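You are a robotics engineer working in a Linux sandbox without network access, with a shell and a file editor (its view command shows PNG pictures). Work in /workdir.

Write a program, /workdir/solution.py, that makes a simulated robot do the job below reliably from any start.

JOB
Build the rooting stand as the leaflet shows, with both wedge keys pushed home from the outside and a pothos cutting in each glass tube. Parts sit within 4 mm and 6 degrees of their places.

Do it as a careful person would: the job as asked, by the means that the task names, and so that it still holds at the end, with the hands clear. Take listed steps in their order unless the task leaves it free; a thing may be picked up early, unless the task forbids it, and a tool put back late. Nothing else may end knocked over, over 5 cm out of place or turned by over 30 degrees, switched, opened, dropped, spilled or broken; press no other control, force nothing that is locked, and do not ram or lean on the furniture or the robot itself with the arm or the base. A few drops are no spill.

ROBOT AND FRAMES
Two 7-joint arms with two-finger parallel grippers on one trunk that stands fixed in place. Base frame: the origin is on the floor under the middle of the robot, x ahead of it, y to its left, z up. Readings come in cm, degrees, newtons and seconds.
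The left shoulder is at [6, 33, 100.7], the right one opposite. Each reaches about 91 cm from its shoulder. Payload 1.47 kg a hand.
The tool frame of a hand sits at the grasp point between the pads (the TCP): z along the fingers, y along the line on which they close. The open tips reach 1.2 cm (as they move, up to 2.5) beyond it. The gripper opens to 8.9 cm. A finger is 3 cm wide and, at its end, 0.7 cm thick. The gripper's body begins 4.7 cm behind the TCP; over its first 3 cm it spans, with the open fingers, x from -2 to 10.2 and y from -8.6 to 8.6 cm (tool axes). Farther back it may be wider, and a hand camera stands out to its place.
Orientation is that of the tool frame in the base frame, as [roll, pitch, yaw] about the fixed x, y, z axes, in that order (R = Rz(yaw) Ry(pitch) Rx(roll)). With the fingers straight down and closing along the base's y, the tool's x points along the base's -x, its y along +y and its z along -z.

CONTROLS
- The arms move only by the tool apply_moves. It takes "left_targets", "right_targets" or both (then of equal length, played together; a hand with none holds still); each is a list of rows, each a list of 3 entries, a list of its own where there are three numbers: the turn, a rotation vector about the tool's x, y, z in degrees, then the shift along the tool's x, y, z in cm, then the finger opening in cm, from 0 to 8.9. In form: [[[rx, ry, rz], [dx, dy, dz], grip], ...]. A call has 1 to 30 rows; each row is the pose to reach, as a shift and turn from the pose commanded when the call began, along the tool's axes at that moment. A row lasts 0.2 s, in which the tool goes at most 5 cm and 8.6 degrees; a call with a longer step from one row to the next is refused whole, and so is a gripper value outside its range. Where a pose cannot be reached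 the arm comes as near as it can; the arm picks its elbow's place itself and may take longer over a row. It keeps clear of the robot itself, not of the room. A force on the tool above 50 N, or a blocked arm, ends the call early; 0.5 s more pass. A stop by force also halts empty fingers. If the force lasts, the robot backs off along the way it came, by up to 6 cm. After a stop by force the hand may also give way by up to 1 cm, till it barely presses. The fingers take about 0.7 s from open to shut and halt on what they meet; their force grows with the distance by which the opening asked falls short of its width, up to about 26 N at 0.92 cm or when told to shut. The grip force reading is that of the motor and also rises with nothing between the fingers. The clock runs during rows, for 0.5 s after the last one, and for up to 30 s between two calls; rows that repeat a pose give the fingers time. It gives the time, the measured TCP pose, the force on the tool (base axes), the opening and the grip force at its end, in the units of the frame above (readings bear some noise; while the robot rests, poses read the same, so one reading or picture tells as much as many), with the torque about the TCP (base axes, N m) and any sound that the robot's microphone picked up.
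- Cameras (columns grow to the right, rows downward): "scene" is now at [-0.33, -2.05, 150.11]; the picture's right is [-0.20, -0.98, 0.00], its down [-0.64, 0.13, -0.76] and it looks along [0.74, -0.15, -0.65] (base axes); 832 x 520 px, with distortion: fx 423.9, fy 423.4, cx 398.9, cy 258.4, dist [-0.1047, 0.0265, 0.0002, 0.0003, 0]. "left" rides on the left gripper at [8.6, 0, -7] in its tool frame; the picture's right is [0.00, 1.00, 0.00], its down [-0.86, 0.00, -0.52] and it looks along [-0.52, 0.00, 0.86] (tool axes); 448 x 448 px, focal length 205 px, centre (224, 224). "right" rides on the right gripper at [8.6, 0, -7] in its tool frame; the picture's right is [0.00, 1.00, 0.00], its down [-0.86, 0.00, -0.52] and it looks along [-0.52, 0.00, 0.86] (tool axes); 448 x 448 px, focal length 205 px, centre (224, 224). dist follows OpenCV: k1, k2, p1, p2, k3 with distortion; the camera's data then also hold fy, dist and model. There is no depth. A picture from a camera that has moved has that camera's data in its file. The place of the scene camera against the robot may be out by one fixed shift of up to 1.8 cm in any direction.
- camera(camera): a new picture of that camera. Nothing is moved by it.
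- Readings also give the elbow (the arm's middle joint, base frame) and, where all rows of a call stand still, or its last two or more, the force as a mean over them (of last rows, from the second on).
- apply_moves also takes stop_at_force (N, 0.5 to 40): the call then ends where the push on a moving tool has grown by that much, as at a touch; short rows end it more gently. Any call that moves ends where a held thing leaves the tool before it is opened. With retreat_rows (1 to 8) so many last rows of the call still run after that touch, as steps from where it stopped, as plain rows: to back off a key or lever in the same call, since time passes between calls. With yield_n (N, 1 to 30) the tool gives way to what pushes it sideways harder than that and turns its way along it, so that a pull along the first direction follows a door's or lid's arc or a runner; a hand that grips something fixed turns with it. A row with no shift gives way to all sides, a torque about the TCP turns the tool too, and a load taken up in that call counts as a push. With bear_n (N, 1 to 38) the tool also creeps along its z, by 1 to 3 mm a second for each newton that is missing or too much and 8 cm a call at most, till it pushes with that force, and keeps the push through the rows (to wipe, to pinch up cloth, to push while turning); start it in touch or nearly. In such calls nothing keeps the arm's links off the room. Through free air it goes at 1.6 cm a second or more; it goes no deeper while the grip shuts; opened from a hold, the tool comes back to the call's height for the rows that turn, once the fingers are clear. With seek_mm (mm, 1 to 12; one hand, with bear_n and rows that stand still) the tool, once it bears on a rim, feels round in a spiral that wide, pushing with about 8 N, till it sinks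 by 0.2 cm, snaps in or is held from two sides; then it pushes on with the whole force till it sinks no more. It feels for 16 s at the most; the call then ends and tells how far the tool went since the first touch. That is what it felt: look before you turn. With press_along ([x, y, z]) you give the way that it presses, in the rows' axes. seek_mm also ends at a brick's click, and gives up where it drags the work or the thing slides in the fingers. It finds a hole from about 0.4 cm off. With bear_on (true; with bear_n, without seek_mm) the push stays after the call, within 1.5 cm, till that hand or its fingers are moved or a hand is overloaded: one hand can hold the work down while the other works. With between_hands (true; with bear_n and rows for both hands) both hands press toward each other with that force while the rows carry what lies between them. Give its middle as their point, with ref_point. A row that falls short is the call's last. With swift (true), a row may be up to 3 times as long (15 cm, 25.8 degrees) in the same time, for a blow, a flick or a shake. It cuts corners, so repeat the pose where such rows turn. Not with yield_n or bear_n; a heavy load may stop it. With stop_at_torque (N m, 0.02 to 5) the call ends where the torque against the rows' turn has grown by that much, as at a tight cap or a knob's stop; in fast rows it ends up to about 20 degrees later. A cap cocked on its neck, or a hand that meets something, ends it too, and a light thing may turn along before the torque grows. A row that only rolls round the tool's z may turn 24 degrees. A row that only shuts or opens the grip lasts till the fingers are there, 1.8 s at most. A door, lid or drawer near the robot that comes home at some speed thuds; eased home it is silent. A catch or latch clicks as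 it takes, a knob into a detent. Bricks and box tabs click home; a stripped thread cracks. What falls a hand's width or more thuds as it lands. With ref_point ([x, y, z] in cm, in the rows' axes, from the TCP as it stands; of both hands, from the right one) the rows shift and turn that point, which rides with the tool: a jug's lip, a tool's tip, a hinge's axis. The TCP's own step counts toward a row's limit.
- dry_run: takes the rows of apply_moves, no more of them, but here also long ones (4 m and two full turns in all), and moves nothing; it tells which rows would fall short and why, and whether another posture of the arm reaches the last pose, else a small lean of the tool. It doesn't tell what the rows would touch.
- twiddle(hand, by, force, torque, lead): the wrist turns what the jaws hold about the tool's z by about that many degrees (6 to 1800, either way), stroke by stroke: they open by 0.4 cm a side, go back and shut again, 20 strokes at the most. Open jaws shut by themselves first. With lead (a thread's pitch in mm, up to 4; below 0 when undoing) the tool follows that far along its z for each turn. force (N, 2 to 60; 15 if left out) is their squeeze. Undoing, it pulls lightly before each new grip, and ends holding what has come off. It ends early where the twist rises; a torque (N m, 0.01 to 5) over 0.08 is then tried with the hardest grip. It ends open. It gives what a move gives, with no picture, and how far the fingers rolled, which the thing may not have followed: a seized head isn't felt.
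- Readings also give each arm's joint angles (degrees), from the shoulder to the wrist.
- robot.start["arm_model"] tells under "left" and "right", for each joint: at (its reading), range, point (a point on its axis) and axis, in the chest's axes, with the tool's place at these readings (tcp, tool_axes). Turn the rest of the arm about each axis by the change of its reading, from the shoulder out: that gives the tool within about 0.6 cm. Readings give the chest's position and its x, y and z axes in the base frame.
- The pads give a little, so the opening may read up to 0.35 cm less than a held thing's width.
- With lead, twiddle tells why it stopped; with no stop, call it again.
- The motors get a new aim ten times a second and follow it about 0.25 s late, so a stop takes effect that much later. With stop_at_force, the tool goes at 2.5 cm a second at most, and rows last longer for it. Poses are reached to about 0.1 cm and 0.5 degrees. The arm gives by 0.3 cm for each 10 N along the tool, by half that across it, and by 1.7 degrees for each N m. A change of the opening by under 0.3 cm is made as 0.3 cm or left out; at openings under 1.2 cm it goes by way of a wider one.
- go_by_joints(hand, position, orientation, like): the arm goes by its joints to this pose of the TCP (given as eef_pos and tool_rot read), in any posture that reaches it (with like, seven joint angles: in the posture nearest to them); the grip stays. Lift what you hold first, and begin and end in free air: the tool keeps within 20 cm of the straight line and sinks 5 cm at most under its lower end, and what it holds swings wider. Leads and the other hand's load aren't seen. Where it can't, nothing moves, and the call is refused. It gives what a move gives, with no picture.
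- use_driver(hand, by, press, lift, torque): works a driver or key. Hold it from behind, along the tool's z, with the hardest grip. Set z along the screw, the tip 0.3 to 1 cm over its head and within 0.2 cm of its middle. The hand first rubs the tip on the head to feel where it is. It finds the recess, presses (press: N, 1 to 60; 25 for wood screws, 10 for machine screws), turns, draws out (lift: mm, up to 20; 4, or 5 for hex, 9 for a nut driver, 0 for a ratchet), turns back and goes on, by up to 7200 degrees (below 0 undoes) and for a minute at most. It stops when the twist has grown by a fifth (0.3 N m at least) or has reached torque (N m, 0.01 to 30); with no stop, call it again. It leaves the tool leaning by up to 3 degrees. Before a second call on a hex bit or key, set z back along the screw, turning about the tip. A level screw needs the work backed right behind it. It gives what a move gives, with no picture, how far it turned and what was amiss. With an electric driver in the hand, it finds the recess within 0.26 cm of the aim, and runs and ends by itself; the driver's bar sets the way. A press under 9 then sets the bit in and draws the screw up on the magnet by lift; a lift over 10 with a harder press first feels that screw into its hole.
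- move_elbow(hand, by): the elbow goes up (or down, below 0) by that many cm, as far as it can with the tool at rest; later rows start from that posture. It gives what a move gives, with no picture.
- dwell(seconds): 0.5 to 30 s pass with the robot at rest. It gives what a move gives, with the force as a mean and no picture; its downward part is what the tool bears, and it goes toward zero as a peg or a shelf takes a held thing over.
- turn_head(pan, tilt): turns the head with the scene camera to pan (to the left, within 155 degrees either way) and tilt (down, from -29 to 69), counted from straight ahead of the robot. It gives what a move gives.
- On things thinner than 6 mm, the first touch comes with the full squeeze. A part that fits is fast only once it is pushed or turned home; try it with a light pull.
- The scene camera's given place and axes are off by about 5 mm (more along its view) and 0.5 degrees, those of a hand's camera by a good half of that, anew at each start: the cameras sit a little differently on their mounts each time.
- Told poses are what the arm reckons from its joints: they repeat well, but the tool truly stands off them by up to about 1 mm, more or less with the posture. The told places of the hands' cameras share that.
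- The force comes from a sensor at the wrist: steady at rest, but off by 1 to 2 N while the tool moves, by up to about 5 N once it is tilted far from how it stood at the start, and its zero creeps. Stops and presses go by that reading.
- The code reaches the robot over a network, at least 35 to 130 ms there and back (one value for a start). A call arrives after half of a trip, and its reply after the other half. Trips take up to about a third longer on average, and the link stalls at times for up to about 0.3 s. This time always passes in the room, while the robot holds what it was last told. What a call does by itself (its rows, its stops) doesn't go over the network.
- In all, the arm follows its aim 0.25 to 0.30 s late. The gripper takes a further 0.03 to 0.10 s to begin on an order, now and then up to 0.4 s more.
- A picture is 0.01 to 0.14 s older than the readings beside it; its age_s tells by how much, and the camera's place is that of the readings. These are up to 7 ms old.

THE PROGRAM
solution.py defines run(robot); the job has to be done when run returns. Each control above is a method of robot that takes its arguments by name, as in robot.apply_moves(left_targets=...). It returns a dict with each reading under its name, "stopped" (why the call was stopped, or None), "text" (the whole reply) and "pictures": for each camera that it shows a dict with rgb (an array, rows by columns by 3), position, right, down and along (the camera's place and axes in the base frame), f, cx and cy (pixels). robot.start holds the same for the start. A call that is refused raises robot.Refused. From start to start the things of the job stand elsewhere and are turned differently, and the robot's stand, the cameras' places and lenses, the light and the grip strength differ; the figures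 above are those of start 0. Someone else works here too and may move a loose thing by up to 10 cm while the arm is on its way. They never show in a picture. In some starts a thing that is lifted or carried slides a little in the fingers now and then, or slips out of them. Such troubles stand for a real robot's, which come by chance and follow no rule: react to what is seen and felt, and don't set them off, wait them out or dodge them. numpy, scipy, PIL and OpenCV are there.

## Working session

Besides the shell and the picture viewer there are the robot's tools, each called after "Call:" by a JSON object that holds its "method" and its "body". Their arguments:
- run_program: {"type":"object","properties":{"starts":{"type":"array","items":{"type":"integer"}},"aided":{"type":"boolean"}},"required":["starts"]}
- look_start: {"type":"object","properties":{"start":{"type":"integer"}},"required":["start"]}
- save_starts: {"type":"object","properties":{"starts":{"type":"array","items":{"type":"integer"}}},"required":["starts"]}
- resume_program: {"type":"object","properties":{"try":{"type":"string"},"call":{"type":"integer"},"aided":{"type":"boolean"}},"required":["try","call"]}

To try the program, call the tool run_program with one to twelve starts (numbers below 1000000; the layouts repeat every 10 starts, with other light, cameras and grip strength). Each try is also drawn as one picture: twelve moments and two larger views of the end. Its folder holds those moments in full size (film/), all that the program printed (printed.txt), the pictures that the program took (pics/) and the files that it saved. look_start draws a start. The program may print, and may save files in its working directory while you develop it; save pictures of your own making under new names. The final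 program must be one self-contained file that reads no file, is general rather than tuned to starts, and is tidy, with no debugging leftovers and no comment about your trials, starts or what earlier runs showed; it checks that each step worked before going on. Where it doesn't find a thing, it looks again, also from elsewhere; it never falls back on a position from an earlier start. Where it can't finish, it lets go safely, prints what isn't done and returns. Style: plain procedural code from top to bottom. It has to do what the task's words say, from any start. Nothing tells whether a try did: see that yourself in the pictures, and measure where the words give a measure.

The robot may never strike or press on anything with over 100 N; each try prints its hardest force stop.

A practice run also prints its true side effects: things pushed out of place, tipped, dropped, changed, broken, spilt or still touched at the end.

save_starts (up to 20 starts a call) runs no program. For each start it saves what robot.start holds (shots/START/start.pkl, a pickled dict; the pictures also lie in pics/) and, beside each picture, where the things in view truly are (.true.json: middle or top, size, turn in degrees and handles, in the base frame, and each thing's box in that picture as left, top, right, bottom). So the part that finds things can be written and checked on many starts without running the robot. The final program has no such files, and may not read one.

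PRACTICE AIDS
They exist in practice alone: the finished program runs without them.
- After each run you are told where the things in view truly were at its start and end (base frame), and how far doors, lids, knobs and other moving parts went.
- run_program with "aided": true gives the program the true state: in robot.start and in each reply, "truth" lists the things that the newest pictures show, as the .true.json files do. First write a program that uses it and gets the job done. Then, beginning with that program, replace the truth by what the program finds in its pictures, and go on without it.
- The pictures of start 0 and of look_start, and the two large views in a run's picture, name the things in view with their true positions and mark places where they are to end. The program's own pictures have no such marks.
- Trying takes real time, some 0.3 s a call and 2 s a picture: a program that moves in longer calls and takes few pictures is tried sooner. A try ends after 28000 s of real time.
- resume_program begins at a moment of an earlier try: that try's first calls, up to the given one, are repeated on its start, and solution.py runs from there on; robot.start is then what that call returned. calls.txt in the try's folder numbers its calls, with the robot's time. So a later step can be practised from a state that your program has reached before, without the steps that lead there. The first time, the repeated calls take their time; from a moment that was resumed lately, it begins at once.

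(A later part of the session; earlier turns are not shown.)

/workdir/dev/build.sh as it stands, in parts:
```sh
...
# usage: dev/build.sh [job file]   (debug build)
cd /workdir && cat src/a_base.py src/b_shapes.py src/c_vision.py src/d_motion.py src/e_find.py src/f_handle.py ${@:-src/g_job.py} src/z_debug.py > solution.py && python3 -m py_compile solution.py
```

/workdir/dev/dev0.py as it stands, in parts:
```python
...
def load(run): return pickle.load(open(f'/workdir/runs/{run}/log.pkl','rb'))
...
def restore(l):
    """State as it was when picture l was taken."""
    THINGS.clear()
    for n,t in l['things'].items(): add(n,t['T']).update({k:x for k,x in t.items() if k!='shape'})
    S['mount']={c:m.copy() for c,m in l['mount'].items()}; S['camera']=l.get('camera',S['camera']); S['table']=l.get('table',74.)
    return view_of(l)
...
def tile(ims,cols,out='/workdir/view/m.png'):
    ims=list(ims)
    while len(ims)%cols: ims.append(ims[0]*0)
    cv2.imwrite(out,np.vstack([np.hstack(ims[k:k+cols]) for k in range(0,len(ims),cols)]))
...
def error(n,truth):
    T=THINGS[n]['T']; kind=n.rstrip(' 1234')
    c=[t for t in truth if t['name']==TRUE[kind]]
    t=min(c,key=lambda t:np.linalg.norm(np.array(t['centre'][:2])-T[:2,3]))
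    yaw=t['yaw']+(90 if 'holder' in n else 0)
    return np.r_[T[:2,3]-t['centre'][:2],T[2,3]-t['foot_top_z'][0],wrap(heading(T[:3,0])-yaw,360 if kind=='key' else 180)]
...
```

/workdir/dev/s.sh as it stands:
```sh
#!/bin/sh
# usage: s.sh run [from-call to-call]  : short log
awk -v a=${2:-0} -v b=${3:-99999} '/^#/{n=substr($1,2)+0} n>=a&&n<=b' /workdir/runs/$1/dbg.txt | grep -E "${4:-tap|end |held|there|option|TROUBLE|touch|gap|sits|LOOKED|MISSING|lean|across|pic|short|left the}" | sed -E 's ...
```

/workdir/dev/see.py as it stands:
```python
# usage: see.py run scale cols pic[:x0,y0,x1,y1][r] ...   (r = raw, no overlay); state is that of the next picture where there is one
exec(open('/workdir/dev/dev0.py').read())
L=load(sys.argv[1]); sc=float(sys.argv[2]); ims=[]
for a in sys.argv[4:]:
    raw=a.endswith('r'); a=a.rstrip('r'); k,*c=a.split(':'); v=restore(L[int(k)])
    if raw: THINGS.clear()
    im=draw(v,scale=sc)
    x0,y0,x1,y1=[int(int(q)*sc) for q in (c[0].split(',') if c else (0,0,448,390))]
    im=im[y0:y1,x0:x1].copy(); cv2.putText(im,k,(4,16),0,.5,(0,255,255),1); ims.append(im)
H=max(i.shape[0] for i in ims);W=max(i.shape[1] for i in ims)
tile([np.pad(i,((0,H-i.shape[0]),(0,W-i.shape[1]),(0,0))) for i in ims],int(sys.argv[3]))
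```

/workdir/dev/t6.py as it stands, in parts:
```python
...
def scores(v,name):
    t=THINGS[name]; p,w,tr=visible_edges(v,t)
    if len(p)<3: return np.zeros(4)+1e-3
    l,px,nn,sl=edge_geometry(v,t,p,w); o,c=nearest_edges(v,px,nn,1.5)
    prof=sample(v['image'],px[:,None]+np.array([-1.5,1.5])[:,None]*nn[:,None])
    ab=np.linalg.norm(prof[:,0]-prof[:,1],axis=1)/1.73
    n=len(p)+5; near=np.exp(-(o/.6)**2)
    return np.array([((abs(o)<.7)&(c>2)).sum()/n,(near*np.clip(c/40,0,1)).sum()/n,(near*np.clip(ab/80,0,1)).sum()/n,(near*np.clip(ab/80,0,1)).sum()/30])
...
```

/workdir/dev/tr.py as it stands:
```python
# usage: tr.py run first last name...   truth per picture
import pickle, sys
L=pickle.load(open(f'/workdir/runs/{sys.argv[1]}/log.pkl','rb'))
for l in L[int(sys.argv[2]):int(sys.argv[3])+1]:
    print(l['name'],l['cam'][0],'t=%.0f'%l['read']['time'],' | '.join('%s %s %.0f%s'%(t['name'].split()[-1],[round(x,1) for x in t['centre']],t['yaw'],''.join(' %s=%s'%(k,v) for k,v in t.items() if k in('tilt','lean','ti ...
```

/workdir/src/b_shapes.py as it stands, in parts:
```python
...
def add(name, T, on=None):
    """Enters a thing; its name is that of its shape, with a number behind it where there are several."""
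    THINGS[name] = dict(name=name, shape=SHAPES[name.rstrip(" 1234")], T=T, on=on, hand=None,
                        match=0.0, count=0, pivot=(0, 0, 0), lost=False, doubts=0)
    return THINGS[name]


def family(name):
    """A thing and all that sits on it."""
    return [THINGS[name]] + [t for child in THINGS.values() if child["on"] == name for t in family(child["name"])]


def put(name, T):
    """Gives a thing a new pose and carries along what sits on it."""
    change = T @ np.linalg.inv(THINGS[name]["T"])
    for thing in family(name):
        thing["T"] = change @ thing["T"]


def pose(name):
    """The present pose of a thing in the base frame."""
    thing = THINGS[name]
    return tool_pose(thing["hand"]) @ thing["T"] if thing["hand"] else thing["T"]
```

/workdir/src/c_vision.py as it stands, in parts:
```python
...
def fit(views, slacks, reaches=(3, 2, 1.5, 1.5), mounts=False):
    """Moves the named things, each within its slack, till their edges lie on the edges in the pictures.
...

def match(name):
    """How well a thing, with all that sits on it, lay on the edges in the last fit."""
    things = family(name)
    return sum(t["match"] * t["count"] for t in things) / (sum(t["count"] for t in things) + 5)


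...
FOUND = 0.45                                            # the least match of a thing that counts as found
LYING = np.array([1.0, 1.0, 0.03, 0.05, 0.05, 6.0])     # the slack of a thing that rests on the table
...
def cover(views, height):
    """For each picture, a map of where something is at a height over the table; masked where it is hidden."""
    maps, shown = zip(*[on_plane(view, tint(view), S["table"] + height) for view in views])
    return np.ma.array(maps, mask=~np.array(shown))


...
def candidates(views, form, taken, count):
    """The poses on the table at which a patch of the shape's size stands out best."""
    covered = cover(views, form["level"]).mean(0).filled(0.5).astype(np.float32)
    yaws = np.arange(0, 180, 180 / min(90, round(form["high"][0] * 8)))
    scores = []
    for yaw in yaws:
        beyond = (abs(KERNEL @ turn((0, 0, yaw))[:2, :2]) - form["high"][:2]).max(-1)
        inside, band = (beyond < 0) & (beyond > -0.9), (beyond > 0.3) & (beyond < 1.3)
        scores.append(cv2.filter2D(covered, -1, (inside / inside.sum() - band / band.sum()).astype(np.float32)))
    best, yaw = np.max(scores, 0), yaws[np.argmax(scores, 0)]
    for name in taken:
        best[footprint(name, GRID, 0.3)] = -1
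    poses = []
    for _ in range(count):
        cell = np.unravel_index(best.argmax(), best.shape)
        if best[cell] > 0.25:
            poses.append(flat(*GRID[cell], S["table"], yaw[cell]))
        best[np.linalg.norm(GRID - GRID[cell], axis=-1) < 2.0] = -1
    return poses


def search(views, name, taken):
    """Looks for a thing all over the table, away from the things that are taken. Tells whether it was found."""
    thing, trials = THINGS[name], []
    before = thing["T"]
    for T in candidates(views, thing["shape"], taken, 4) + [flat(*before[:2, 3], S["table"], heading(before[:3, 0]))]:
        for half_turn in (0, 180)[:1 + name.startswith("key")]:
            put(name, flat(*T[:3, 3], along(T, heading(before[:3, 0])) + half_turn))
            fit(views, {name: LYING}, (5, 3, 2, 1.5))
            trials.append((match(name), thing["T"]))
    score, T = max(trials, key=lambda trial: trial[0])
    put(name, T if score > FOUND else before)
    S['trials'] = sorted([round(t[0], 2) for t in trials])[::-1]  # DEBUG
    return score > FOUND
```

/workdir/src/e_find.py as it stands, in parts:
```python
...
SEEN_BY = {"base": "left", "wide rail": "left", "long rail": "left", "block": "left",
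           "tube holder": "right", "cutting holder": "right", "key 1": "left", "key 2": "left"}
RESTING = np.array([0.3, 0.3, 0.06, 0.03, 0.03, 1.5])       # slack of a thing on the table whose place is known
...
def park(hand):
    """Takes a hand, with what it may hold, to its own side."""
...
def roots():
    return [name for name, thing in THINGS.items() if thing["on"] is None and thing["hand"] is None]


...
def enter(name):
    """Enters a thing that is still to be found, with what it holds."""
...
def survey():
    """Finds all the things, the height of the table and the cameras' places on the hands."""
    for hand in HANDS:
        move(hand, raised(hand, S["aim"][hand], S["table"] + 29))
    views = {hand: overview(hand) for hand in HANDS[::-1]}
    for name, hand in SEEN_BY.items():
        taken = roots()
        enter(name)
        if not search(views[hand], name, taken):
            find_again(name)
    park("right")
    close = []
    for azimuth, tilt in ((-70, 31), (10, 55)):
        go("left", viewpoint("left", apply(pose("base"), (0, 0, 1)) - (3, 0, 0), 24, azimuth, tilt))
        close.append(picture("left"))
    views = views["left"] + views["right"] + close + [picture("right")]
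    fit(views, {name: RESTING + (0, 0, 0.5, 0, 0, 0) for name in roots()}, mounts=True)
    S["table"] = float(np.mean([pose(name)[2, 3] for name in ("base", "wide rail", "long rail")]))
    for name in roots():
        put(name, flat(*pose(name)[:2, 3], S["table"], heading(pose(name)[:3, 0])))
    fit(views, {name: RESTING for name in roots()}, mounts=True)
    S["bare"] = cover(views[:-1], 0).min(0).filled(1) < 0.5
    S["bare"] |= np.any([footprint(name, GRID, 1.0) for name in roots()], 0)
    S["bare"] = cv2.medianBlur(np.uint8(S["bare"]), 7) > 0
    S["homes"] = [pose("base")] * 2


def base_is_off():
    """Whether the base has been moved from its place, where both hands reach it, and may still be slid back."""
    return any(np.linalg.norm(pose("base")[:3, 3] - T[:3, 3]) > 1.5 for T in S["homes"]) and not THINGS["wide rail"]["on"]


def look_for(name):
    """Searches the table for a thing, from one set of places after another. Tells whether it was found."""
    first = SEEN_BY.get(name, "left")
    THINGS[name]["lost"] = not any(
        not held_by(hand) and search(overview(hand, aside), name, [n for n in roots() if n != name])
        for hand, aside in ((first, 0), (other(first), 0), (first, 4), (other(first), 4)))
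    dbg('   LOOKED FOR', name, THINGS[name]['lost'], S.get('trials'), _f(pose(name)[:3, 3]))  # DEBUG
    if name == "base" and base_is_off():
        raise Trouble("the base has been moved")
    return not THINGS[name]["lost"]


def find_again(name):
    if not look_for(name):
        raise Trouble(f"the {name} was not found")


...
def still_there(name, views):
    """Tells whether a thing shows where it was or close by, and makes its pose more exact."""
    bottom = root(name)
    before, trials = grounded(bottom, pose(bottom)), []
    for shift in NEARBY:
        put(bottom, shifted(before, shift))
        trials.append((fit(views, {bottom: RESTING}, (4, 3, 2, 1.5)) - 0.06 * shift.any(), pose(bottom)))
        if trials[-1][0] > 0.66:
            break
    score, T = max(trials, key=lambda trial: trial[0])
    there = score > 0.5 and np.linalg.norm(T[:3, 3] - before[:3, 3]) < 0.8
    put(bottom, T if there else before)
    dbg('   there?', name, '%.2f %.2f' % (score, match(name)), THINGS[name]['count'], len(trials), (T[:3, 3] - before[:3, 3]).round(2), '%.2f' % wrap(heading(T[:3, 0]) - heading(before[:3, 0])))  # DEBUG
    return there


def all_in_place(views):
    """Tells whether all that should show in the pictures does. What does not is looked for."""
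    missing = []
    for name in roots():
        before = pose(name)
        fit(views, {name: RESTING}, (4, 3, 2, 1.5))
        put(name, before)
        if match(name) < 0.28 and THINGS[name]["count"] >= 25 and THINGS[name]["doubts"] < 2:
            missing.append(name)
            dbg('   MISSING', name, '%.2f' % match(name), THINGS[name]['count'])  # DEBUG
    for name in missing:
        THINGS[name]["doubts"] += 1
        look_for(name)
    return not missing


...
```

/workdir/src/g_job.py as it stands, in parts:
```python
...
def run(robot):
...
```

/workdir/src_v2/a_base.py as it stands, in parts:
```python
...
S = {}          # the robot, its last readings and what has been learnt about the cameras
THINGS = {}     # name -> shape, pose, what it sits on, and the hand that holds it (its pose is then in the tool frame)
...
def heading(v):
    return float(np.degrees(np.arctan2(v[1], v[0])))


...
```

```bash
cd /workdir && python3 - <<'E'
p='src/e_find.py'; s=open(p).read()
s=s.replace('''        trials.append((fit(views, {bottom: RESTING}, (4, 3, 2, 1.5)) - 0.06 * shift.any(), pose(bottom)))
        if trials[-1][0] > 0.66:''','''        weaker = fit(views, {bottom: RESTING}, (4, 3, 2, 1.5))
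        trials.append(((weaker + match(bottom)) / 2 - 0.05 * shift.any(), pose(bottom)))
        if trials[-1][0] > 0.66:''')
s=s.replace('''    there = score > 0.5 and np''','''    there = score > 0.47 - 0.07 * min(THINGS[bottom]["alarms"], 2) and np''')
s=s.replace('''    first = SEEN_BY.get(name, "left")
''','''    first, before = SEEN_BY.get(name, "left"), pose(name)
''')
s=s.replace('''    if name == "base" and base_is_off():''','''    THINGS[name]["alarms"] += np.linalg.norm(pose(name)[:3, 3] - before[:3, 3]) < 0.7
    if name == "base" and base_is_off():''')
s=s.replace('''THINGS[name]["doubts"] < 2''','''THINGS[name]["alarms"] < 2''').replace('''        THINGS[name]["doubts"] += 1
''','')
s=s.replace('''Tells whether it was found."""
    first''','''Tells whether it was found.

    If it is found where it was, the alarm was false, and less is asked of its match from then on.
    """
    first''')
open(p,'w').write(s)
p='src/b_shapes.py'; s=open(p).read(); s=s.replace('doubts=0','alarms=0'); open(p,'w').write(s)
E
cat > dev/surv.py <<'E'
# the survey's searches on logged pictures
exec(open('/workdir/dev/dev0.py').read())
import glob
from multiprocessing import Pool
cv2.setNumThreads(1)
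def work(run):
    try: L=load(run)
    except Exception: return ''
    if len(L)<8 or [l['cam'] for l in L[:6]]!=['right']*3+['left']*3 or L[0]['things']: return ''
    V=[restore(l) for l in L[:6]]; views={'right':V[:3],'left':V[3:]}; truth=[t for v in V for t in v['truth']]
    out=run[-2:]+' '
    for name,hand in SEEN_BY.items():
        taken=roots(); enter(name); ok=search(views[hand],name,taken); e=error(name,truth)
        bad=not ok or np.linalg.norm(e[:2])>.9 or abs(e[3])>6
        out+=' %s%.2f/%.2f%s'%(name[0],S['trials'][0],([t for t in S['trials'] if t<S['trials'][0]-.12]+[0])[0],'(%d)'%S['n']*('key' in name)+' BAD'*int(bad))
    return out
_search=search
def search(views,name,taken):
    r=_search(views,name,taken); fit(views,{name:LYING*0}); S['n']=THINGS[name]['count']; return r
runs=[f.split('/')[-1] for p in sys.argv[1:] for f in sorted(glob.glob(f'/workdir/runs/{p}*'))]
print('\n'.join(filter(None,Pool(2).map(work,runs,1))))
E
export OMP_NUM_THREADS=1 OPENBLAS_NUM_THREADS=1; time python3 dev/surv.py 00 01
```

```text
multiprocessing.pool.RemoteTraceback: 
"""
Traceback (most recent call last):
  File "/workdir/dev/surv.py", line 13, in work
    taken=roots(); enter(name); ok=search(views[hand],name,taken); e=error(name,truth)
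                                                                     ~~~~~^^^^^^^^^^^^
  File "<string>", line 49, in error
ValueError: min() iterable argument is empty
"""

The above exception was the direct cause of the following exception:

Traceback (most recent call last):
  File "/workdir/dev/surv.py", line 21, in <module>
    print('\n'.join(filter(None,Pool(2).map(work,runs,1))))
                                ~~~~~~~~~~~^^^^^^^^^^^^^
ValueError: min() iterable argument is empty

real	0m41.664s
user	1m19.581s
sys	0m1.504s
```

```bash
cd /workdir && python3 - <<'E'
p='dev/surv.py'; s=open(p).read()
s=s.replace("ok=search(views[hand],name,taken); e=error(name,truth)","ok=search(views[hand],name,taken)\n        try: e=error(name,truth)\n        except ValueError: e=np.zeros(4); out+=' ?'")
open(p,'w').write(s)
E
export OMP_NUM_THREADS=1 OPENBLAS_NUM_THREADS=1; time python3 dev/surv.py 00 01
```

```text
31  b0.96/0.51 w0.89/0.63 l0.97/0.72 b0.77/0.33 t0.68/0.34 c0.82/0.56 k0.76/0.54(223) k0.77/0.50(225)
32  b0.93/0.23 w0.94/0.51 l0.96/0.71 b0.76/0.42 t0.81/0.33 c0.87/0.58 k0.84/0.60(149) k0.83/0.60(265)
32  b0.93/0.33 w0.92/0.46 l0.95/0.75 b0.75/0.44 t0.79/0.34 c0.87/0.64 k0.84/0.61(264) k0.78/0.61(149)
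40  b0.96/0.48 w0.94/0.47 l0.98/0.62 b0.75/0.29 t0.76/0.34 c0.84/0.56 k0.93/0.71(201) k0.87/0.48(137)
41  b0.83/0.45 w0.83/0.50 l0.88/0.71 b0.72/0.39 t0.74/0.36 c0.86/0.56 k0.87/0.62(226) k0.85/0.62(225)
43  b0.92/0.52 w0.93/0.48 l0.92/0.73 b0.71/0.29 t0.69/0.26 c0.81/0.45 k0.85/0.53(226) k0.79/0.52(131)
44  b0.99/0.56 w0.96/0.49 l0.98/0.74 b0.82/0.41 t0.78/0.31 c0.85/0.53 k0.93/0.66(139) k0.92/0.62(149)
45  b0.98/0.56 w0.98/0.62 l0.98/0.79 b0.87/0.40 t0.71/0.29 ? c0.80/0.43 k0.88/0.68(155) k0.86/0.68(149)
42  b0.93/0.47 w0.91/0.58 l0.97/0.72 b0.79/0.32 t0.77/0.37 c0.79/0.55 k0.95/0.68(148) k0.92/0.67(270)
46  b0.61/0.32 w0.65/0.40 l0.77/0.52 BAD b0.55/0.26 t0.68/0.22 c0.80/0.50 k0.83/0.58(246) k0.75/0.51(154)
47  b0.98/0.53 w0.95/0.44 l0.99/0.73 b0.84/0.37 t0.78/0.30 c0.84/0.52 k0.96/0.79(220) k0.79/0.54(207)
48  b0.86/0.30 w0.80/0.36 l0.94/0.73 b0.76/0.28 t0.73/0.35 ? c0.83/0.51 k0.81/0.52(253) k0.77/0.57(185)
49  b0.98/0.34 w0.96/0.46 l0.98/0.68 b0.80/0.42 t0.77/0.31 c0.82/0.51 k0.92/0.51(262) k0.90/0.48(144)
51  b0.94/0.37 w0.92/0.66 l0.99/0.72 b0.81/0.31 t0.60/0.29 c0.72/0.52 k0.84/0.52(225) k0.80/0.52(227)
54  b0.99/0.54 w0.95/0.45 l0.98/0.61 b0.82/0.30 t0.77/0.30 c0.78/0.50 k0.92/0.61(149) k0.85/0.61(139)
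60  b0.88/0.50 w0.91/0.46 l0.96/0.59 b0.70/0.31 t0.76/0.34 c0.85/0.58 k0.89/0.54(136) k0.87/0.54(201)
62  b0.86/0.33 w0.81/0.44 l0.78/0.49 b0.35/0.00 BAD t0.56/0.30 c0.68/0.48 k0.77/0.56(267) k0.62/0.38(149)
66  b0.94/0.29 w0.94/0.58 l0.98/0.58 b0.78/0.35 t0.65/0.31 c0.81/0.52 k0.88/0.75(264) k0.75/0.52(154)
68  b0.96/0.64 w0.94/0.45 l0.95/0.77 b0.87/0.44 t0.59/0.34 ? c0.66/0.48 k0.91/0.64(194) k0.88/0.55(237)
69  b0.90/0.48 w0.86/0.38 l0.96/0.67 b0.68/0.28 t0.63/0.33 c0.78/0.49 k0.79/0.53(144) k0.79/0.60(261)
real	0m46.777s
user	1m30.497s
sys	0m1.820s
```

```bash
cd /workdir && dev/s.sh 017_start62 0 60 | head -20; python3 dev/tr.py 017_start62 3 5 block key long base; python3 dev/see.py 017_start62 1.2 3 3r 4r 5r 0r 1r 2r
```

```text
#5 r000 #7 r001 #9 r002 #13 l003 #16 l004 #19 l005 #23 l006 #27 l007 #28 r008 option long rail left az 0 tilt 45 worth 1.20 cost 0.00
#33 l009 there? long rail 0.93 0.93 293 1 [-0.13 0.03 0.03] 0.00
#35 l010 there? long rail 0.92 0.92 181 1 [ 0.01 -0.03 0.06] -0.06
#38 l011 held long rail [0.94 0.87 0.86 0.31 0.30 0.33 0.27 0.14] 205 [0.07 0.08 -0.13] [0.01 -0.04 0.17]
 across left [-0.00 0.05 -0.00]
#40 l012 held long rail [0.94 0.88 0.85 0.29 0.29 0.28 0.04 0.10] 196 [0.00 0.00 0.00] [-0.01 0.02 0.01]
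#45 l013 there? long rail 0.95 0.95 290 1 [-0.02 -0. 0.04] 0.09
 option upright 1 left az -0 tilt 40 worth 0.71 cost 0.40
#50 l014 lean? upright 1 [0.78 -0.19 0.04 -0.01 -0.11] False
 there? upright 1 0.71 0.72 60 1 [ 0.01 -0.02 -0.04] 0.28
#52 l015 there? upright 1 0.76 0.64 45 1 [-0.04 -0.05 -0.01] -0.32
#55 l016 #56 r017 held upright 1 [0.59 0.55 0.49 0.44 0.44 0.38 0.32 0.28] 136 [0.05 -0.04 0.10] [0.06 0.01 0.02]
#58 l018 there? base 0.92 0.92 201 1 [-0.03 0.04 -0.06] 0.01
#59 r019 held upright 1 [0.62 0.64 0.61 0.58 0.34 0.32 0.27 0.27] 143 [-0.00 0.01 -0.16] [-0.94 0.04 0.01]
003 l t=19 base [70.3, 4.9, 75.2] -99 tilt=0 | key [56.8, 27.0, 75.2] -78 tilt=0 | key [64.6, 35.8, 75.2] 91 tilt=0 | rail [81.0, 4.0, 74.7] -90 tilt=0
004 l t=21 base [70.3, 4.9, 75.2] -99 tilt=0 | key [56.8, 27.0, 75.2] -78 tilt=0 | key [64.6, 35.8, 75.2] 91 tilt=0 | rail [81.0, 4.0, 74.7] -90 tilt=0
005 l t=24 base [70.3, 4.9, 75.2] -99 tilt=0 | key [56.8, 27.0, 75.2] -78 tilt=0 | key [64.6, 35.8, 75.2] 91 tilt=0 | rail [81.0, 4.0, 74.7] -90 tilt=0 | block [71.2, 31.1, 74.9] -91 tilt=0
```

View /workdir/view/m.png

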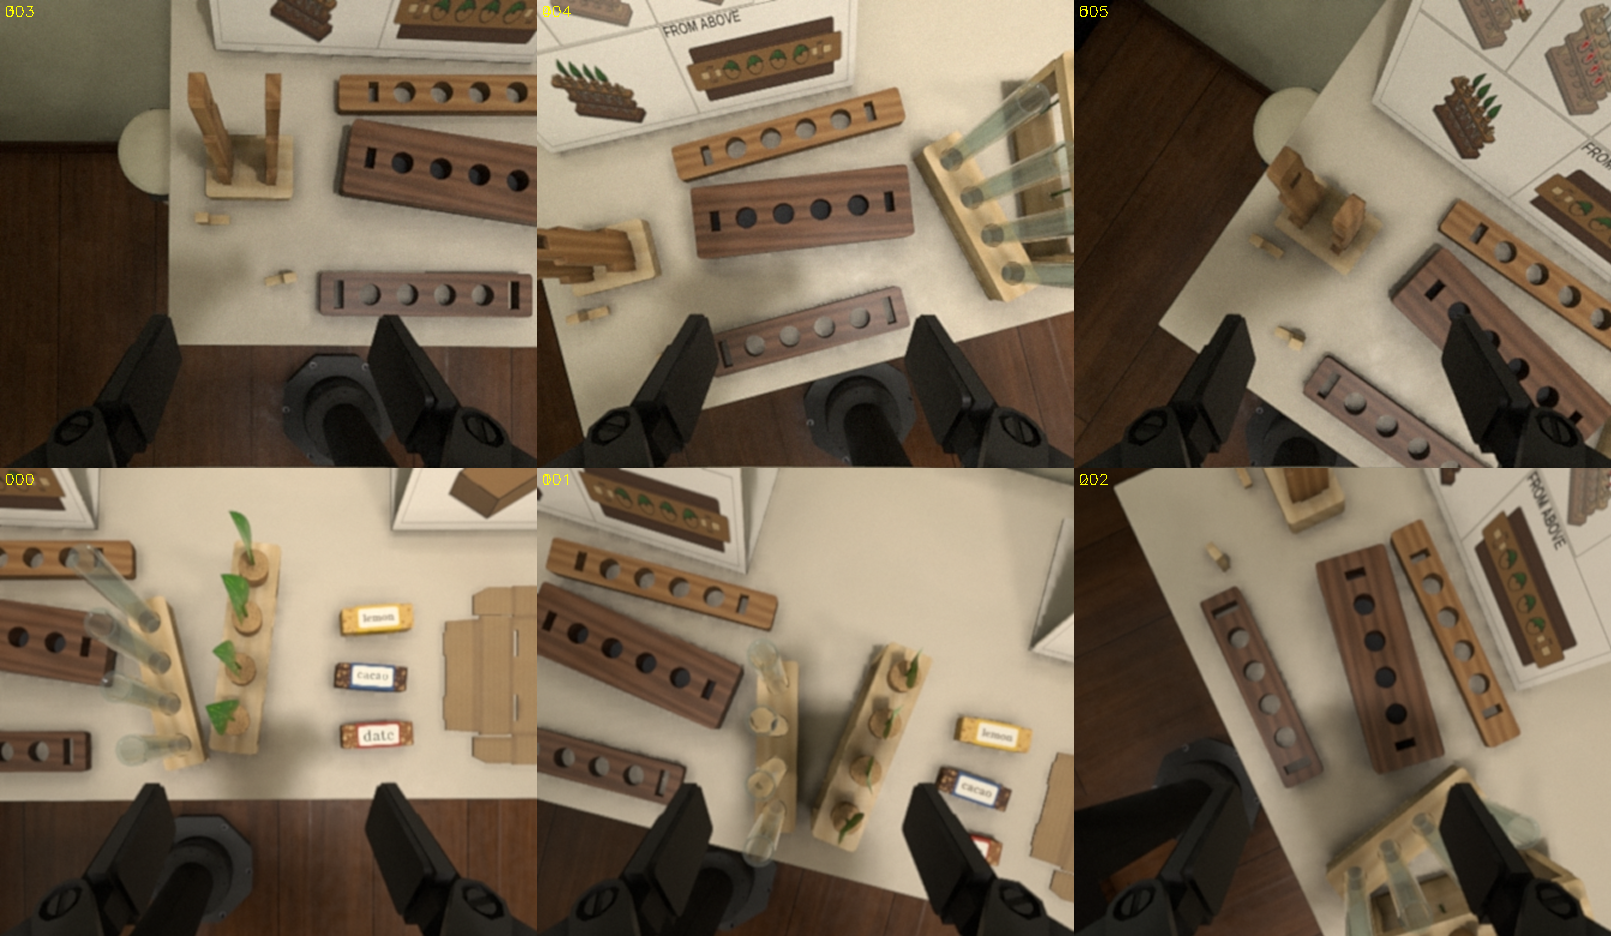

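```bash
cd /workdir && cat > dev/t2.py <<'E'
exec(open('/workdir/dev/dev0.py').read())
ims=[]
for run in sys.argv[1:]:
    L=load(run); V=[restore(l) for l in L[:6]]; S['camera']=L[0]['state']['camera'] if 'state' in L[0] else S['camera']; views={'right':V[:3],'left':V[3:]}; truth=[t for v in V for t in v['truth']]
    for name,hand in SEEN_BY.items():
        taken=roots(); enter(name)
        if name in('block','key 1','key 2'):
            print(name,[(T[:2,3].round(1).tolist(),round(heading(T[:3,0]))) for T in candidates(views[hand],THINGS[name]['shape'],taken,7)])
        search(views[hand],name,taken); print('  ',name,S['trials'],pose(name)[:2,3].round(1),round(heading(pose(name)[:3,0])))
    for h in (0.5,1.8): ims.append(cv2.resize((cover(views['left'],h).mean(0).filled(.5)[::-1,::-1]*255).astype(np.uint8),None,fx=2,fy=2))
tile(ims,2)
E
python3 dev/t2.py 017_start62 014_start46
```

```text
   base [0.87, 0.27, 0.25, 0.23, 0.0] [70.2  4.4] 81
   wide rail [0.81, 0.39, 0.37, 0.34, 0.0] [54.8  7.9] 90
   long rail [0.95, 0.72, 0.57, 0.57, 0.0] [81.   3.4] 90
block [([44.0, -18.8], 90), ([44.0, 0.8], 90), ([44.0, 5.8], 90), ([71.2, 30.5], 90), ([44.0, 2.8], 90), ([44.0, 7.8], 90), ([44.0, 9.8], 90)]
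   block [0.75, 0.33, 0.31, 0.26, 0.0] [71.3 30.6] 89
   tube holder [0.54, 0.29, 0.26, 0.23, 0.0] [ 63.9 -16.7] 14
   cutting holder [0.68, 0.49, 0.41, 0.41, 0.0] [ 66.9 -27.5] -7
key 1 [([56.8, 26.5], 101), ([64.5, 35.5], 90), ([89.8, 22.2], 90), ([79.0, -28.2], 79), ([80.2, -33.0], 112), ([52.5, -18.5], 68), ([64.5, 37.5], 90)]
   key 1 [0.8, 0.62, 0.56, 0.5, 0.39, 0.32, 0.29, 0.29, 0.0, 0.0] [64.6 35.4] 91
key 2 [([56.8, 26.5], 101), ([89.8, 22.2], 90), ([79.0, -28.2], 79), ([80.2, -33.0], 112), ([52.5, -18.5], 68), ([71.0, -10.2], 0), ([47.0, -3.8], 90)]
   key 2 [0.72, 0.69, 0.62, 0.5, 0.39, 0.32, 0.29, 0.29, 0.0, 0.0] [ 80.5 -33.3] 115
   base [0.61, 0.32, 0.29, 0.29, 0.0] [71.9  7. ] 93
   wide rail [0.65, 0.4, 0.39, 0.37, 0.0] [58.   2.7] 84
   long rail [0.77, 0.63, 0.52, 0.52, 0.0] [82.8  3.8] 89
block [([72.5, 29.0], 90), ([60.0, -17.2], 0), ([71.8, -17.8], 0), ([66.8, -17.5], 0), ([73.2, -19.8], 82), ([64.8, -17.5], 0), ([68.8, -17.8], 0)]
   block [0.56, 0.27, 0.26, 0.23, 0.0] [72.4 29.3] 94
   tube holder [0.68, 0.22, 0.22, 0.21, 0.0] [ 64.8 -16.4] -3
   cutting holder [0.81, 0.5, 0.45, 0.4, 0.0] [ 68.6 -28.2] 22
key 1 [([55.0, 24.5], 90), ([63.5, 36.2], 56), ([70.0, -7.5], 0), ([80.8, -23.8], 158), ([85.0, -34.8], 112), ([77.0, -16.8], 112), ([56.2, -11.0], 169)]
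   key 1 [0.83, 0.77, 0.53, 0.48, 0.47, 0.45, 0.42, 0.31, 0.0, 0.0] [63.5 36.2] 56
key 2 [([55.0, 24.5], 90), ([70.0, -7.5], 0), ([80.8, -23.8], 158), ([85.0, -34.8], 112), ([77.0, -16.8], 112), ([56.2, -11.0], 169), ([85.2, -10.5], 90)]
   key 2 [0.77, 0.53, 0.48, 0.47, 0.42, 0.38, 0.34, 0.31, 0.0, 0.0] [54.8 24.5] -96
```

View /workdir/view/m.png

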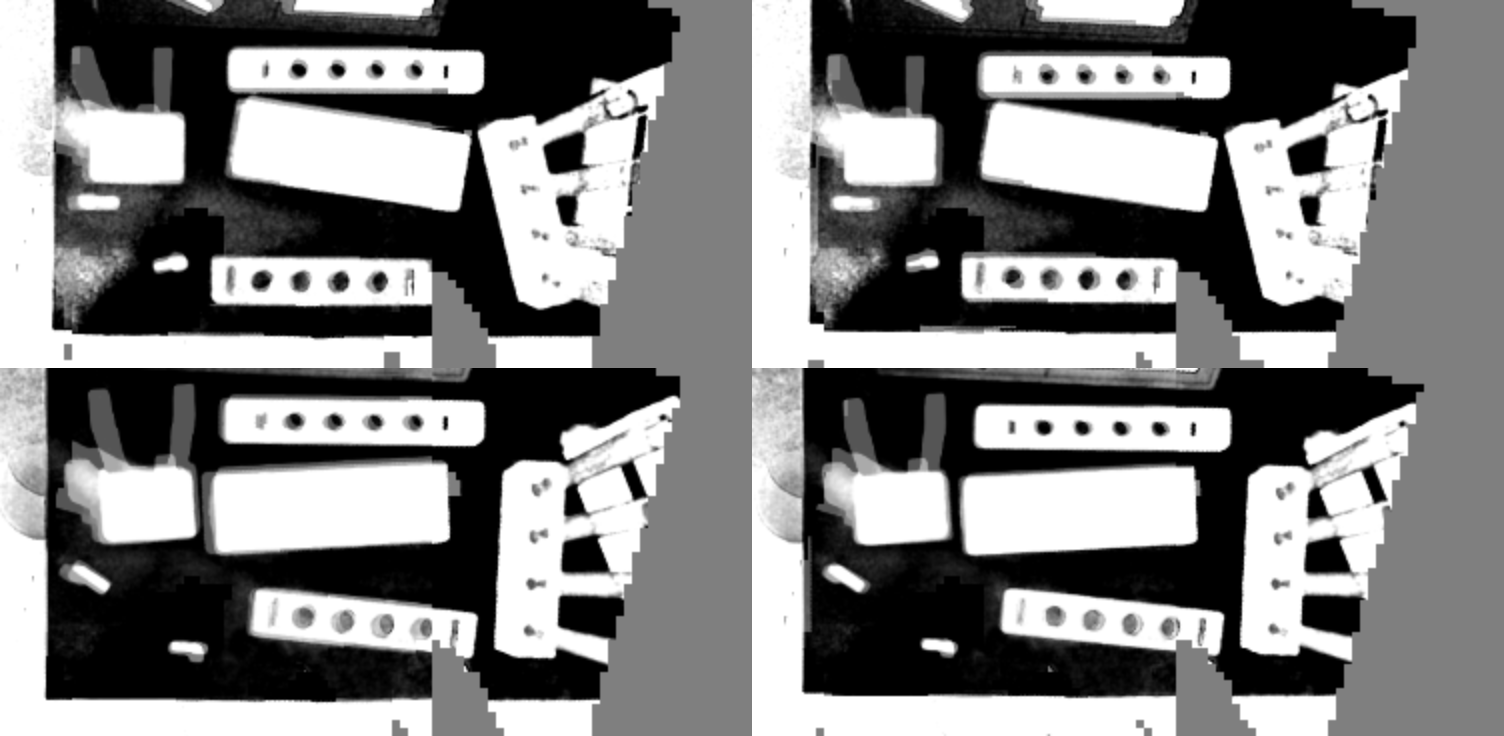

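```bash
cd /workdir && python3 - <<'E'
p='src/c_vision.py'; s=open(p).read()
s=s.replace('''        scores.append(cv2.filter2D(covered, -1, (inside / inside.sum() - band / band.sum()).astype(np.float32)))
''','''        kernel = np.float32(inside / inside.sum() - band / band.sum())
        scores.append(cv2.filter2D(covered, -1, kernel, borderType=cv2.BORDER_REPLICATE))
''')
s=s.replace('''def match(name):
    """How well a thing, with all that sits on it, lay on the edges in the last fit."""
    things = family(name)
    return sum(t["match"] * t["count"] for t in things) / (sum(t["count"] for t in things) + 5)
''','''def match(name, doubt=5):
    """How well a thing, with all that sits on it, lay on the edges in the last fit. Doubt tells against few points."""
    things = family(name)
    return sum(t["match"] * t["count"] for t in things) / (sum(t["count"] for t in things) + doubt)
''')
s=s.replace('''taken, 4) + [flat''','''taken, 6) + [flat''').replace('''            trials.append((match(name), thing["T"]))
    score, T = max(trials, key=lambda trial: trial[0])
    put(name, T if score > FOUND''','''            trials.append((match(name, 35), thing["T"]))
    score, T = max(trials, key=lambda trial: trial[0])
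    put(name, T if score > FOUND''')
open(p,'w').write(s)
p='src/e_find.py'; s=open(p).read()
s=s.replace('''            find_again(name)
    park("right")
''','''            find_again(name)
        fit(views["left"] + views["right"], {name: RESTING for name in roots()}, mounts=True)
    park("right")
''')
s=s.replace('''    S["bare"] = cover(''','''    for name in roots():
        THINGS[name]["lost"] = match(name) < FOUND
    S["bare"] = cover(''')
open(p,'w').write(s)
p='dev/surv.py'; s=open(p).read()
s=s.replace("views={'right'","S['camera']=L[0]['state']['camera'] if 'state' in L[0] and 'camera' in L[0]['state'] else S['camera']; views={'right'")
s=s.replace("    return out","        fit(V,{n:RESTING for n in roots()},mounts=True)\n    return out+'  min %.2f'%min(match(n) for n in roots())")
open(p,'w').write(s)
E
export OMP_NUM_THREADS=1 OPENBLAS_NUM_THREADS=1; time python3 dev/surv.py 00 01
```

```text
31  b0.92/0.62 w0.85/0.64 l0.94/0.70 b0.76/0.38 t0.68/0.35 c0.81/0.56 k0.72/0.50(222) k0.72/0.43(225)  min 0.69
32  b0.89/0.55 w0.90/0.66 l0.95/0.71 b0.81/0.32 t0.81/0.39 c0.80/0.58 k0.79/0.55(268) k0.76/0.58(149)  min 0.81
32  b0.89/0.51 w0.90/0.66 l0.95/0.71 b0.80/0.39 t0.79/0.38 c0.80/0.57 k0.78/0.57(266) k0.78/0.58(149)  min 0.79
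40  b0.92/0.62 w0.93/0.64 l0.95/0.73 b0.79/0.29 t0.77/0.33 c0.81/0.56 k0.82/0.54(231) k0.76/0.51(152)  min 0.77
41  b0.79/0.46 w0.91/0.66 l0.95/0.70 b0.79/0.35 t0.72/0.36 c0.82/0.56 k0.77/0.50(227) k0.76/0.46(225)  min 0.75
43  b0.88/0.64 w0.93/0.48 l0.95/0.77 b0.80/0.37 t0.67/0.26 c0.76/0.44 k0.80/0.45(226) k0.78/0.45(131)  min 0.71
44  b0.95/0.65 w0.93/0.56 l0.95/0.70 b0.81/0.40 t0.79/0.31 c0.80/0.50 k0.78/0.51(144) k0.77/0.51(137)  min 0.80
45  b0.94/0.66 w0.94/0.60 l0.95/0.77 b0.84/0.39 t0.70/0.30 ? c0.78/0.55 k0.75/0.56(155) k0.71/0.56(149)  min 0.72
42  b0.89/0.60 w0.90/0.65 l0.95/0.76 b0.81/0.39 t0.77/0.18 c0.78/0.52 k0.83/0.60(269) k0.79/0.60(149)  min 0.76
46  b0.59/0.37 w0.91/0.48 l0.94/0.77 b0.74/0.26 t0.66/0.28 c0.80/0.46 k0.82/0.48(244) k0.69/0.46(154)  min 0.69
47  b0.94/0.64 w0.91/0.54 l0.96/0.71 b0.80/0.39 t0.76/0.32 c0.80/0.56 k0.86/0.50(214) k0.76/0.50(215)  min 0.75
48  b0.82/0.49 w0.85/0.41 l0.95/0.70 b0.80/0.31 t0.72/0.34 ? c0.77/0.49 k0.72/0.45(192) k0.72/0.41(237)  min 0.73
49  b0.95/0.67 w0.92/0.61 l0.95/0.71 b0.81/0.37 t0.78/0.33 c0.79/0.52 k0.82/0.48(239) k0.77/0.48(144)  min 0.80
51  b0.89/0.60 w0.87/0.64 l0.95/0.69 b0.79/0.28 t0.62/0.30 c0.77/0.51 k0.77/0.50(225) k0.75/0.43(228)  min 0.64
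54  b0.94/0.65 w0.90/0.46 l0.95/0.69 b0.79/0.33 t0.78/0.38 c0.78/0.51 k0.78/0.50(149) k0.75/0.49(139)  min 0.78
60  b0.84/0.55 w0.92/0.64 l0.96/0.70 b0.77/0.28 t0.75/0.34 c0.81/0.57 k0.76/0.52(188) k0.73/0.57(140)  min 0.73
62  b0.83/0.60 w0.79/0.53 l0.92/0.70 b0.74/0.29 t0.59/0.27 c0.68/0.51 k0.79/0.57(268) k0.69/0.47(149)  min 0.61
66  b0.90/0.50 w0.90/0.51 l0.95/0.72 b0.77/0.31 t0.71/0.33 c0.80/0.50 k0.80/0.46(264) k0.72/0.36(154)  min 0.70
68  b0.91/0.63 w0.91/0.50 l0.95/0.74 b0.87/0.42 t0.68/0.35 ? c0.77/0.47 k0.79/0.52(189) k0.75/0.48(237)  min 0.72
69  b0.86/0.57 w0.84/0.52 l0.93/0.68 b0.73/0.27 t0.64/0.20 c0.82/0.49 k0.76/0.40(236) k0.70/0.40(144)  min 0.64
real	1m17.625s
user	2m31.728s
sys	0m1.709s
```

```bash
cd /workdir && grep -v "there?" runs/017_start66/dbg.txt | sed -n 29,62p | cut -c1-210; python3 dev/tr.py 017_start66 8 16 rail base | cut -c1-220
```

```text
   option long rail left az -1 tilt 45 worth 1.20 cost 0.00
#29   46.6 move l [59.30 5.92 98.24] e [-0.02 0.01 0.01] [0.2 -0.1 0.0] F [0.0 0.4 0.6] [-0.07 0.06 -0.07] w 8.88  elb 129  
#30   48.6 travel l [76.15 4.40 98.24] e [0.05 0.03 -0.04] [-0.1 0.0 0.2] F [-0.1 0.9 -0.1] [-0.11 -0.04 -0.12] w 8.88 [27 34 -4 85 -38 24 54] elb 122  
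#31   49.8 grip l 3.4 -> 3.39 0.1 [-0.4 0.6 0.4] 
#32   51.9 move l [76.15 4.40 82.09] e [0.00 0.01 -0.04] [-0.1 0.0 -0.1] F [-0.3 0.6 0.6] [-0.08 0.02 -0.08] w 3.39  elb 115  
#33   51.9 pic left 009
#34   55.4 move l [81.04 4.39 77.17] e [-0.04 0.03 0.01] [-0.1 0.0 -0.2] F [-0.2 0.7 0.2] [-0.10 -0.02 -0.10] w 3.39  elb 108  
#35   55.4 pic left 010
#36   56.5 grip l 0.0 -> 1.92 28.6 [-0.2 -0.3 2.5] 
#37   57.7 move l [80.99 4.40 79.79] e [-0.02 0.05 0.00] [0.0 0.2 0.1] F [-0.2 0.2 -0.9] [-0.04 -0.02 -0.03] w 1.92  elb 110  
#38   57.7 pic left 011
   held long rail [0.95 0.88 0.86 0.27 0.34 0.31 0.26 0.29] 214 [0.03 0.14 -0.12] [0.00 -0.07 -0.05]
   across left [-0.00 0.02 -0.00]
#39   61.5 move l [50.15 9.24 81.03] e [4.92 -0.66 0.10] [-0.1 -0.1 -0.2] F [-0.3 0.7 0.3] [-0.07 -0.02 -0.08] w 0.0 [93 50 -73 135 -49 -22 99] elb 118 stopped in row 15 (left hand): the held thing left the too
#40   62.6 grip l 3.4 -> 3.39 0.1 [-0.1 0.7 0.3] 
#41   64.2 move l [50.11 8.61 86.07] e [-0.07 0.06 0.02] [0.0 0.0 0.0] F [-0.3 0.5 0.1] [-0.04 -0.05 -0.06] w 3.39  elb 123  
TROUBLE the long rail slipped out of the fingers
#42   65.8 move l [50.11 8.61 98.24] e [0.02 0.07 0.00] [-0.0 0.1 -0.0] F [0.2 1.1 0.6] [-0.12 0.04 -0.13] w 3.39  elb 129  
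#43   69.7 travel l [54.37 27.94 98.24] e [0.01 0.01 0.03] [-0.1 0.1 0.1] F [0.1 0.3 -0.1] [-0.04 -0.02 -0.03] w 3.39 [6 -15 1 142 -8 22 13] elb 130  
#44   70.9 grip l 8.9 -> 8.88 0.0 [-0.1 0.3 0.3] 
#45   71.7 move l [54.37 27.94 96.70] e [-0.06 0.05 0.01] [-0.1 0.1 0.2] F [0.0 0.3 0.2] [-0.02 0.00 -0.03] w 8.88  elb 130  
#46   71.7 pic left 012
#47   72.6 move l [54.37 27.94 98.24] e [-0.01 0.03 0.02] [-0.2 0.1 0.2] F [0.2 0.5 0.1] [-0.07 0.01 -0.05] w 8.88  elb 130  
#48   74.1 travel l [59.48 6.89 97.70] e [-0.03 -0.09 -0.06] [-0.1 0.1 -0.1] F [0.1 0.1 -0.3] [-0.01 -0.02 -0.02] w 8.88 [28 6 -1 120 -14 24 24] elb 129  
#49   74.1 pic left 013
#50   76.1 travel l [65.06 23.87 98.24] e [0.01 0.02 -0.01] [-0.1 0.1 0.0] F [0.5 0.0 0.1] [-0.02 0.06 0.02] w 8.88 [19 11 -4 109 -33 44 71] elb 128  
#51   77.1 move l [65.06 23.87 95.70] e [0.04 -0.04 0.04] [0.0 0.1 -0.0] F [0.2 0.5 0.3] [-0.08 0.03 -0.02] w 8.88  elb 128  
#52   77.1 pic left 014
#53   78.9 move l [65.06 23.87 98.24] e [-0.01 -0.01 0.01] [-0.1 0.1 -0.1] F [0.2 0.3 0.0] [-0.04 0.02 -0.01] w 8.88  elb 128  
#54   81.2 travel l [47.00 36.00 103.06] e [0.00 0.02 0.02] [0.1 0.1 0.1] F [0.1 0.4 0.2] [-0.05 0.02 -0.03] w 8.88 [-1 -35 -4 150 1 34 -5] elb 127  
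#55   84.8 travel r [53.43 -30.06 98.63] e [0.02 0.05 0.02] [0.0 0.0 -0.2] F [0.2 0.2 0.2] [-0.02 0.02 -0.04] w 8.88 [2 -17 2 144 -4 22 8] elb 130  
#56   84.8 pic right 015
#57   86.1 travel r [62.57 -20.98 98.63] e [0.01 0.04 -0.01] [-0.1 -0.1 0.0] F [0.0 0.5 0.3] [-0.06 -0.03 -0.06] w 8.88 [9 2 3 124 4 23 -6] elb 129  
#58   86.1 pic right 016
008 r t=42 base [71.2, 7.3, 75.2] -87 tilt=0 | rail [57.6, 3.1, 74.7] -96 tilt=0 | rail [81.8, 4.3, 74.7] -91 tilt=0
009 l t=52 base [71.2, 7.3, 75.2] -87 tilt=0 | rail [57.6, 3.1, 74.7] -96 tilt=0 | rail [81.8, 4.3, 74.7] -91 tilt=0
010 l t=55 base [71.2, 7.3, 75.2] -87 tilt=0 | rail [57.6, 3.1, 74.7] -96 tilt=0 | rail [81.8, 4.3, 74.7] -91 tilt=0
011 l t=58 base [71.2, 7.3, 75.2] -87 tilt=0 | rail [57.6, 3.1, 74.7] -96 tilt=0 | rail [81.6, 4.4, 77.1] -91 tilt=0
012 l t=72 base [71.2, 7.3, 75.2] -87 tilt=0 | rail [57.5, 3.1, 74.6] -96 tilt=0 | rail [58.6, 8.0, 76.0] -90 tilt=0
013 l t=74 base [71.2, 7.3, 75.2] -87 tilt=0 | rail [57.5, 3.1, 74.6] -96 tilt=0 | rail [58.6, 8.0, 76.0] -90 tilt=0
014 l t=77 base [71.2, 7.3, 75.2] -87 tilt=0 | rail [57.5, 3.1, 74.6] -96 tilt=0 | rail [58.6, 8.0, 76.0] -90 tilt=0
015 r t=85 base [71.2, 7.3, 75.2] -87 tilt=0 | rail [57.5, 3.1, 74.6] -96 tilt=0 | rail [58.6, 8.0, 76.0] -90 tilt=0
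016 r t=86 base [71.2, 7.3, 75.2] -87 tilt=0 | rail [57.5, 3.1, 74.6] -96 tilt=0 | rail [58.6, 8.0, 76.0] -90 tilt=0
```

```bash
cd /workdir && dev/s.sh 017_start66 39 120 | cut -c1-200 | head -30;  python3 dev/tr.py 017_start66 17 40 rail | cut -c1-220 | uniq -f3; python3 dev/see.py 017_start66 1.6 3 11r 12r 13r
```

```text
#39 61.5 move l [50.15 9.24 81.03] e [4.92 -0.66 0.10] [-0.1 -0.1 -0.2] F [-0.3 0.7 0.3] [-0.07 -0.02 -0.08] w 0.0 [93 50 -73 135 -49 -22 99] elb 118 stopped in row 15 (left hand): the held 
TROUBLE the long rail slipped out of the fingers
#46 l012 #49 l013 #52 l014 #56 r015 #58 r016 #60 r017 #63 l018 #66 l019 #69 l020 LOOKED FOR long rail False [0.48, 0.47, 0.45, 0.38, 0.01] [45.71 14.84 74.06]
 option upright 1 left az 4 tilt 40 worth 0.71 cost 0.40
#74 l021 lean? upright 1 [0.77 -0.08 0.01 -0.04 0.04] False
 there? upright 1 0.77 0.79 51 1 [ 0. -0.06 -0.01] 0.28
#76 l022 there? upright 1 0.64 0.27 46 7 [-0.03 0.03 -0. ] -0.48
#79 l023 #80 r024 held upright 1 [0.87 0.77 0.76 0.67 0.44 0.39 0.45 0.39] 130 [0.00 -0.03 0.01] [0.13 0.00 -0.01]
 across left [-0.00 0.00 -0.00]
#82 l025 there? base 0.86 0.86 192 1 [-0.05 0.05 0.01] 0.09
#83 r026 held upright 1 [0.74 0.69 0.67 0.45 0.43 0.32 0.32 0.28] 154 [-0.01 -0.01 0.03] [0.07 0.01 0.01]
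 tap upright 1 1.5 (0, 0) [0.03 -0.02 0.91] [-0.00 -0.11 0.04]
 end upright 1 [0.04 -0.05 0.05] [-0.00 -0.11 0.04]
#90 l027 there? base 0.92 0.92 227 1 [ 0.04 -0.04 -0.02] -0.08
 sits upright 1 [0.82 0.56 0.39 0.34] [0.03 -0.01 0.04]
 option upright 2 left az 3 tilt 10 worth 1.10 cost 0.10
#94 l028 lean? upright 2 [0.79 -0.16 -0.04 0.02 -0.09] False
 there? upright 2 0.89 0.75 51 1 [ 0.04 -0. -0.04] 0.57
#96 l029 there? upright 2 0.88 0.84 91 1 [-0.01 -0.01 -0.07] -0.10
#99 l030 #100 r031 held upright 2 [0.76 0.69 0.56 0.50 0.42 0.50 0.49 0.50] 164 [0.00 -0.00 -0.00] [0.04 -0.01 0.00]
 across left [-0.00 0.00 -0.00]
#102 l032 there? base 0.82 0.82 200 1 [ 0.1 -0. 0.03] 0.00
#103 r033 held upright 2 [0.76 0.70 0.62 0.52 0.42 0.49 0.44 0.43] 144 [0.00 -0.03 0.03] [0.04 -0.06 0.01]
 tap upright 2 1.5 (0, 0) [-0.07 0.03 0.93] [0.06 0.07 0.13]
 end upright 2 [-0.05 -0.02 -0.06] [0.06 0.07 0.13]
#110 l034 there? base 0.90 0.90 211 1 [-0.03 -0.03 -0.04] 0.03
 sits upright 2 [0.77 0.46 0.56 0.47] [0.00 0.01 -0.01]
 option wide rail left az -6 tilt 45 worth 1.20 cost 0.00
 option wide rail left az -6 tilt 45 worth 1.20 cost 0.00
#115 l035 there? wide rail 0.52 0.26 296 7 [-0.03 0.04 0.07] -0.13
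017 r t=88 rail [57.5, 3.1, 74.6] -96 tilt=0 | rail [58.6, 8.0, 76.0] -90 tilt=0
036 l t=161 rail [57.8, 3.0, 74.6] -96 tilt=0 | rail [58.9, 7.9, 76.0] -90 tilt=0
037 l t=166 rail [58.2, 2.9, 74.6] -96 tilt=0 | rail [59.3, 7.8, 76.0] -90 tilt=0
```

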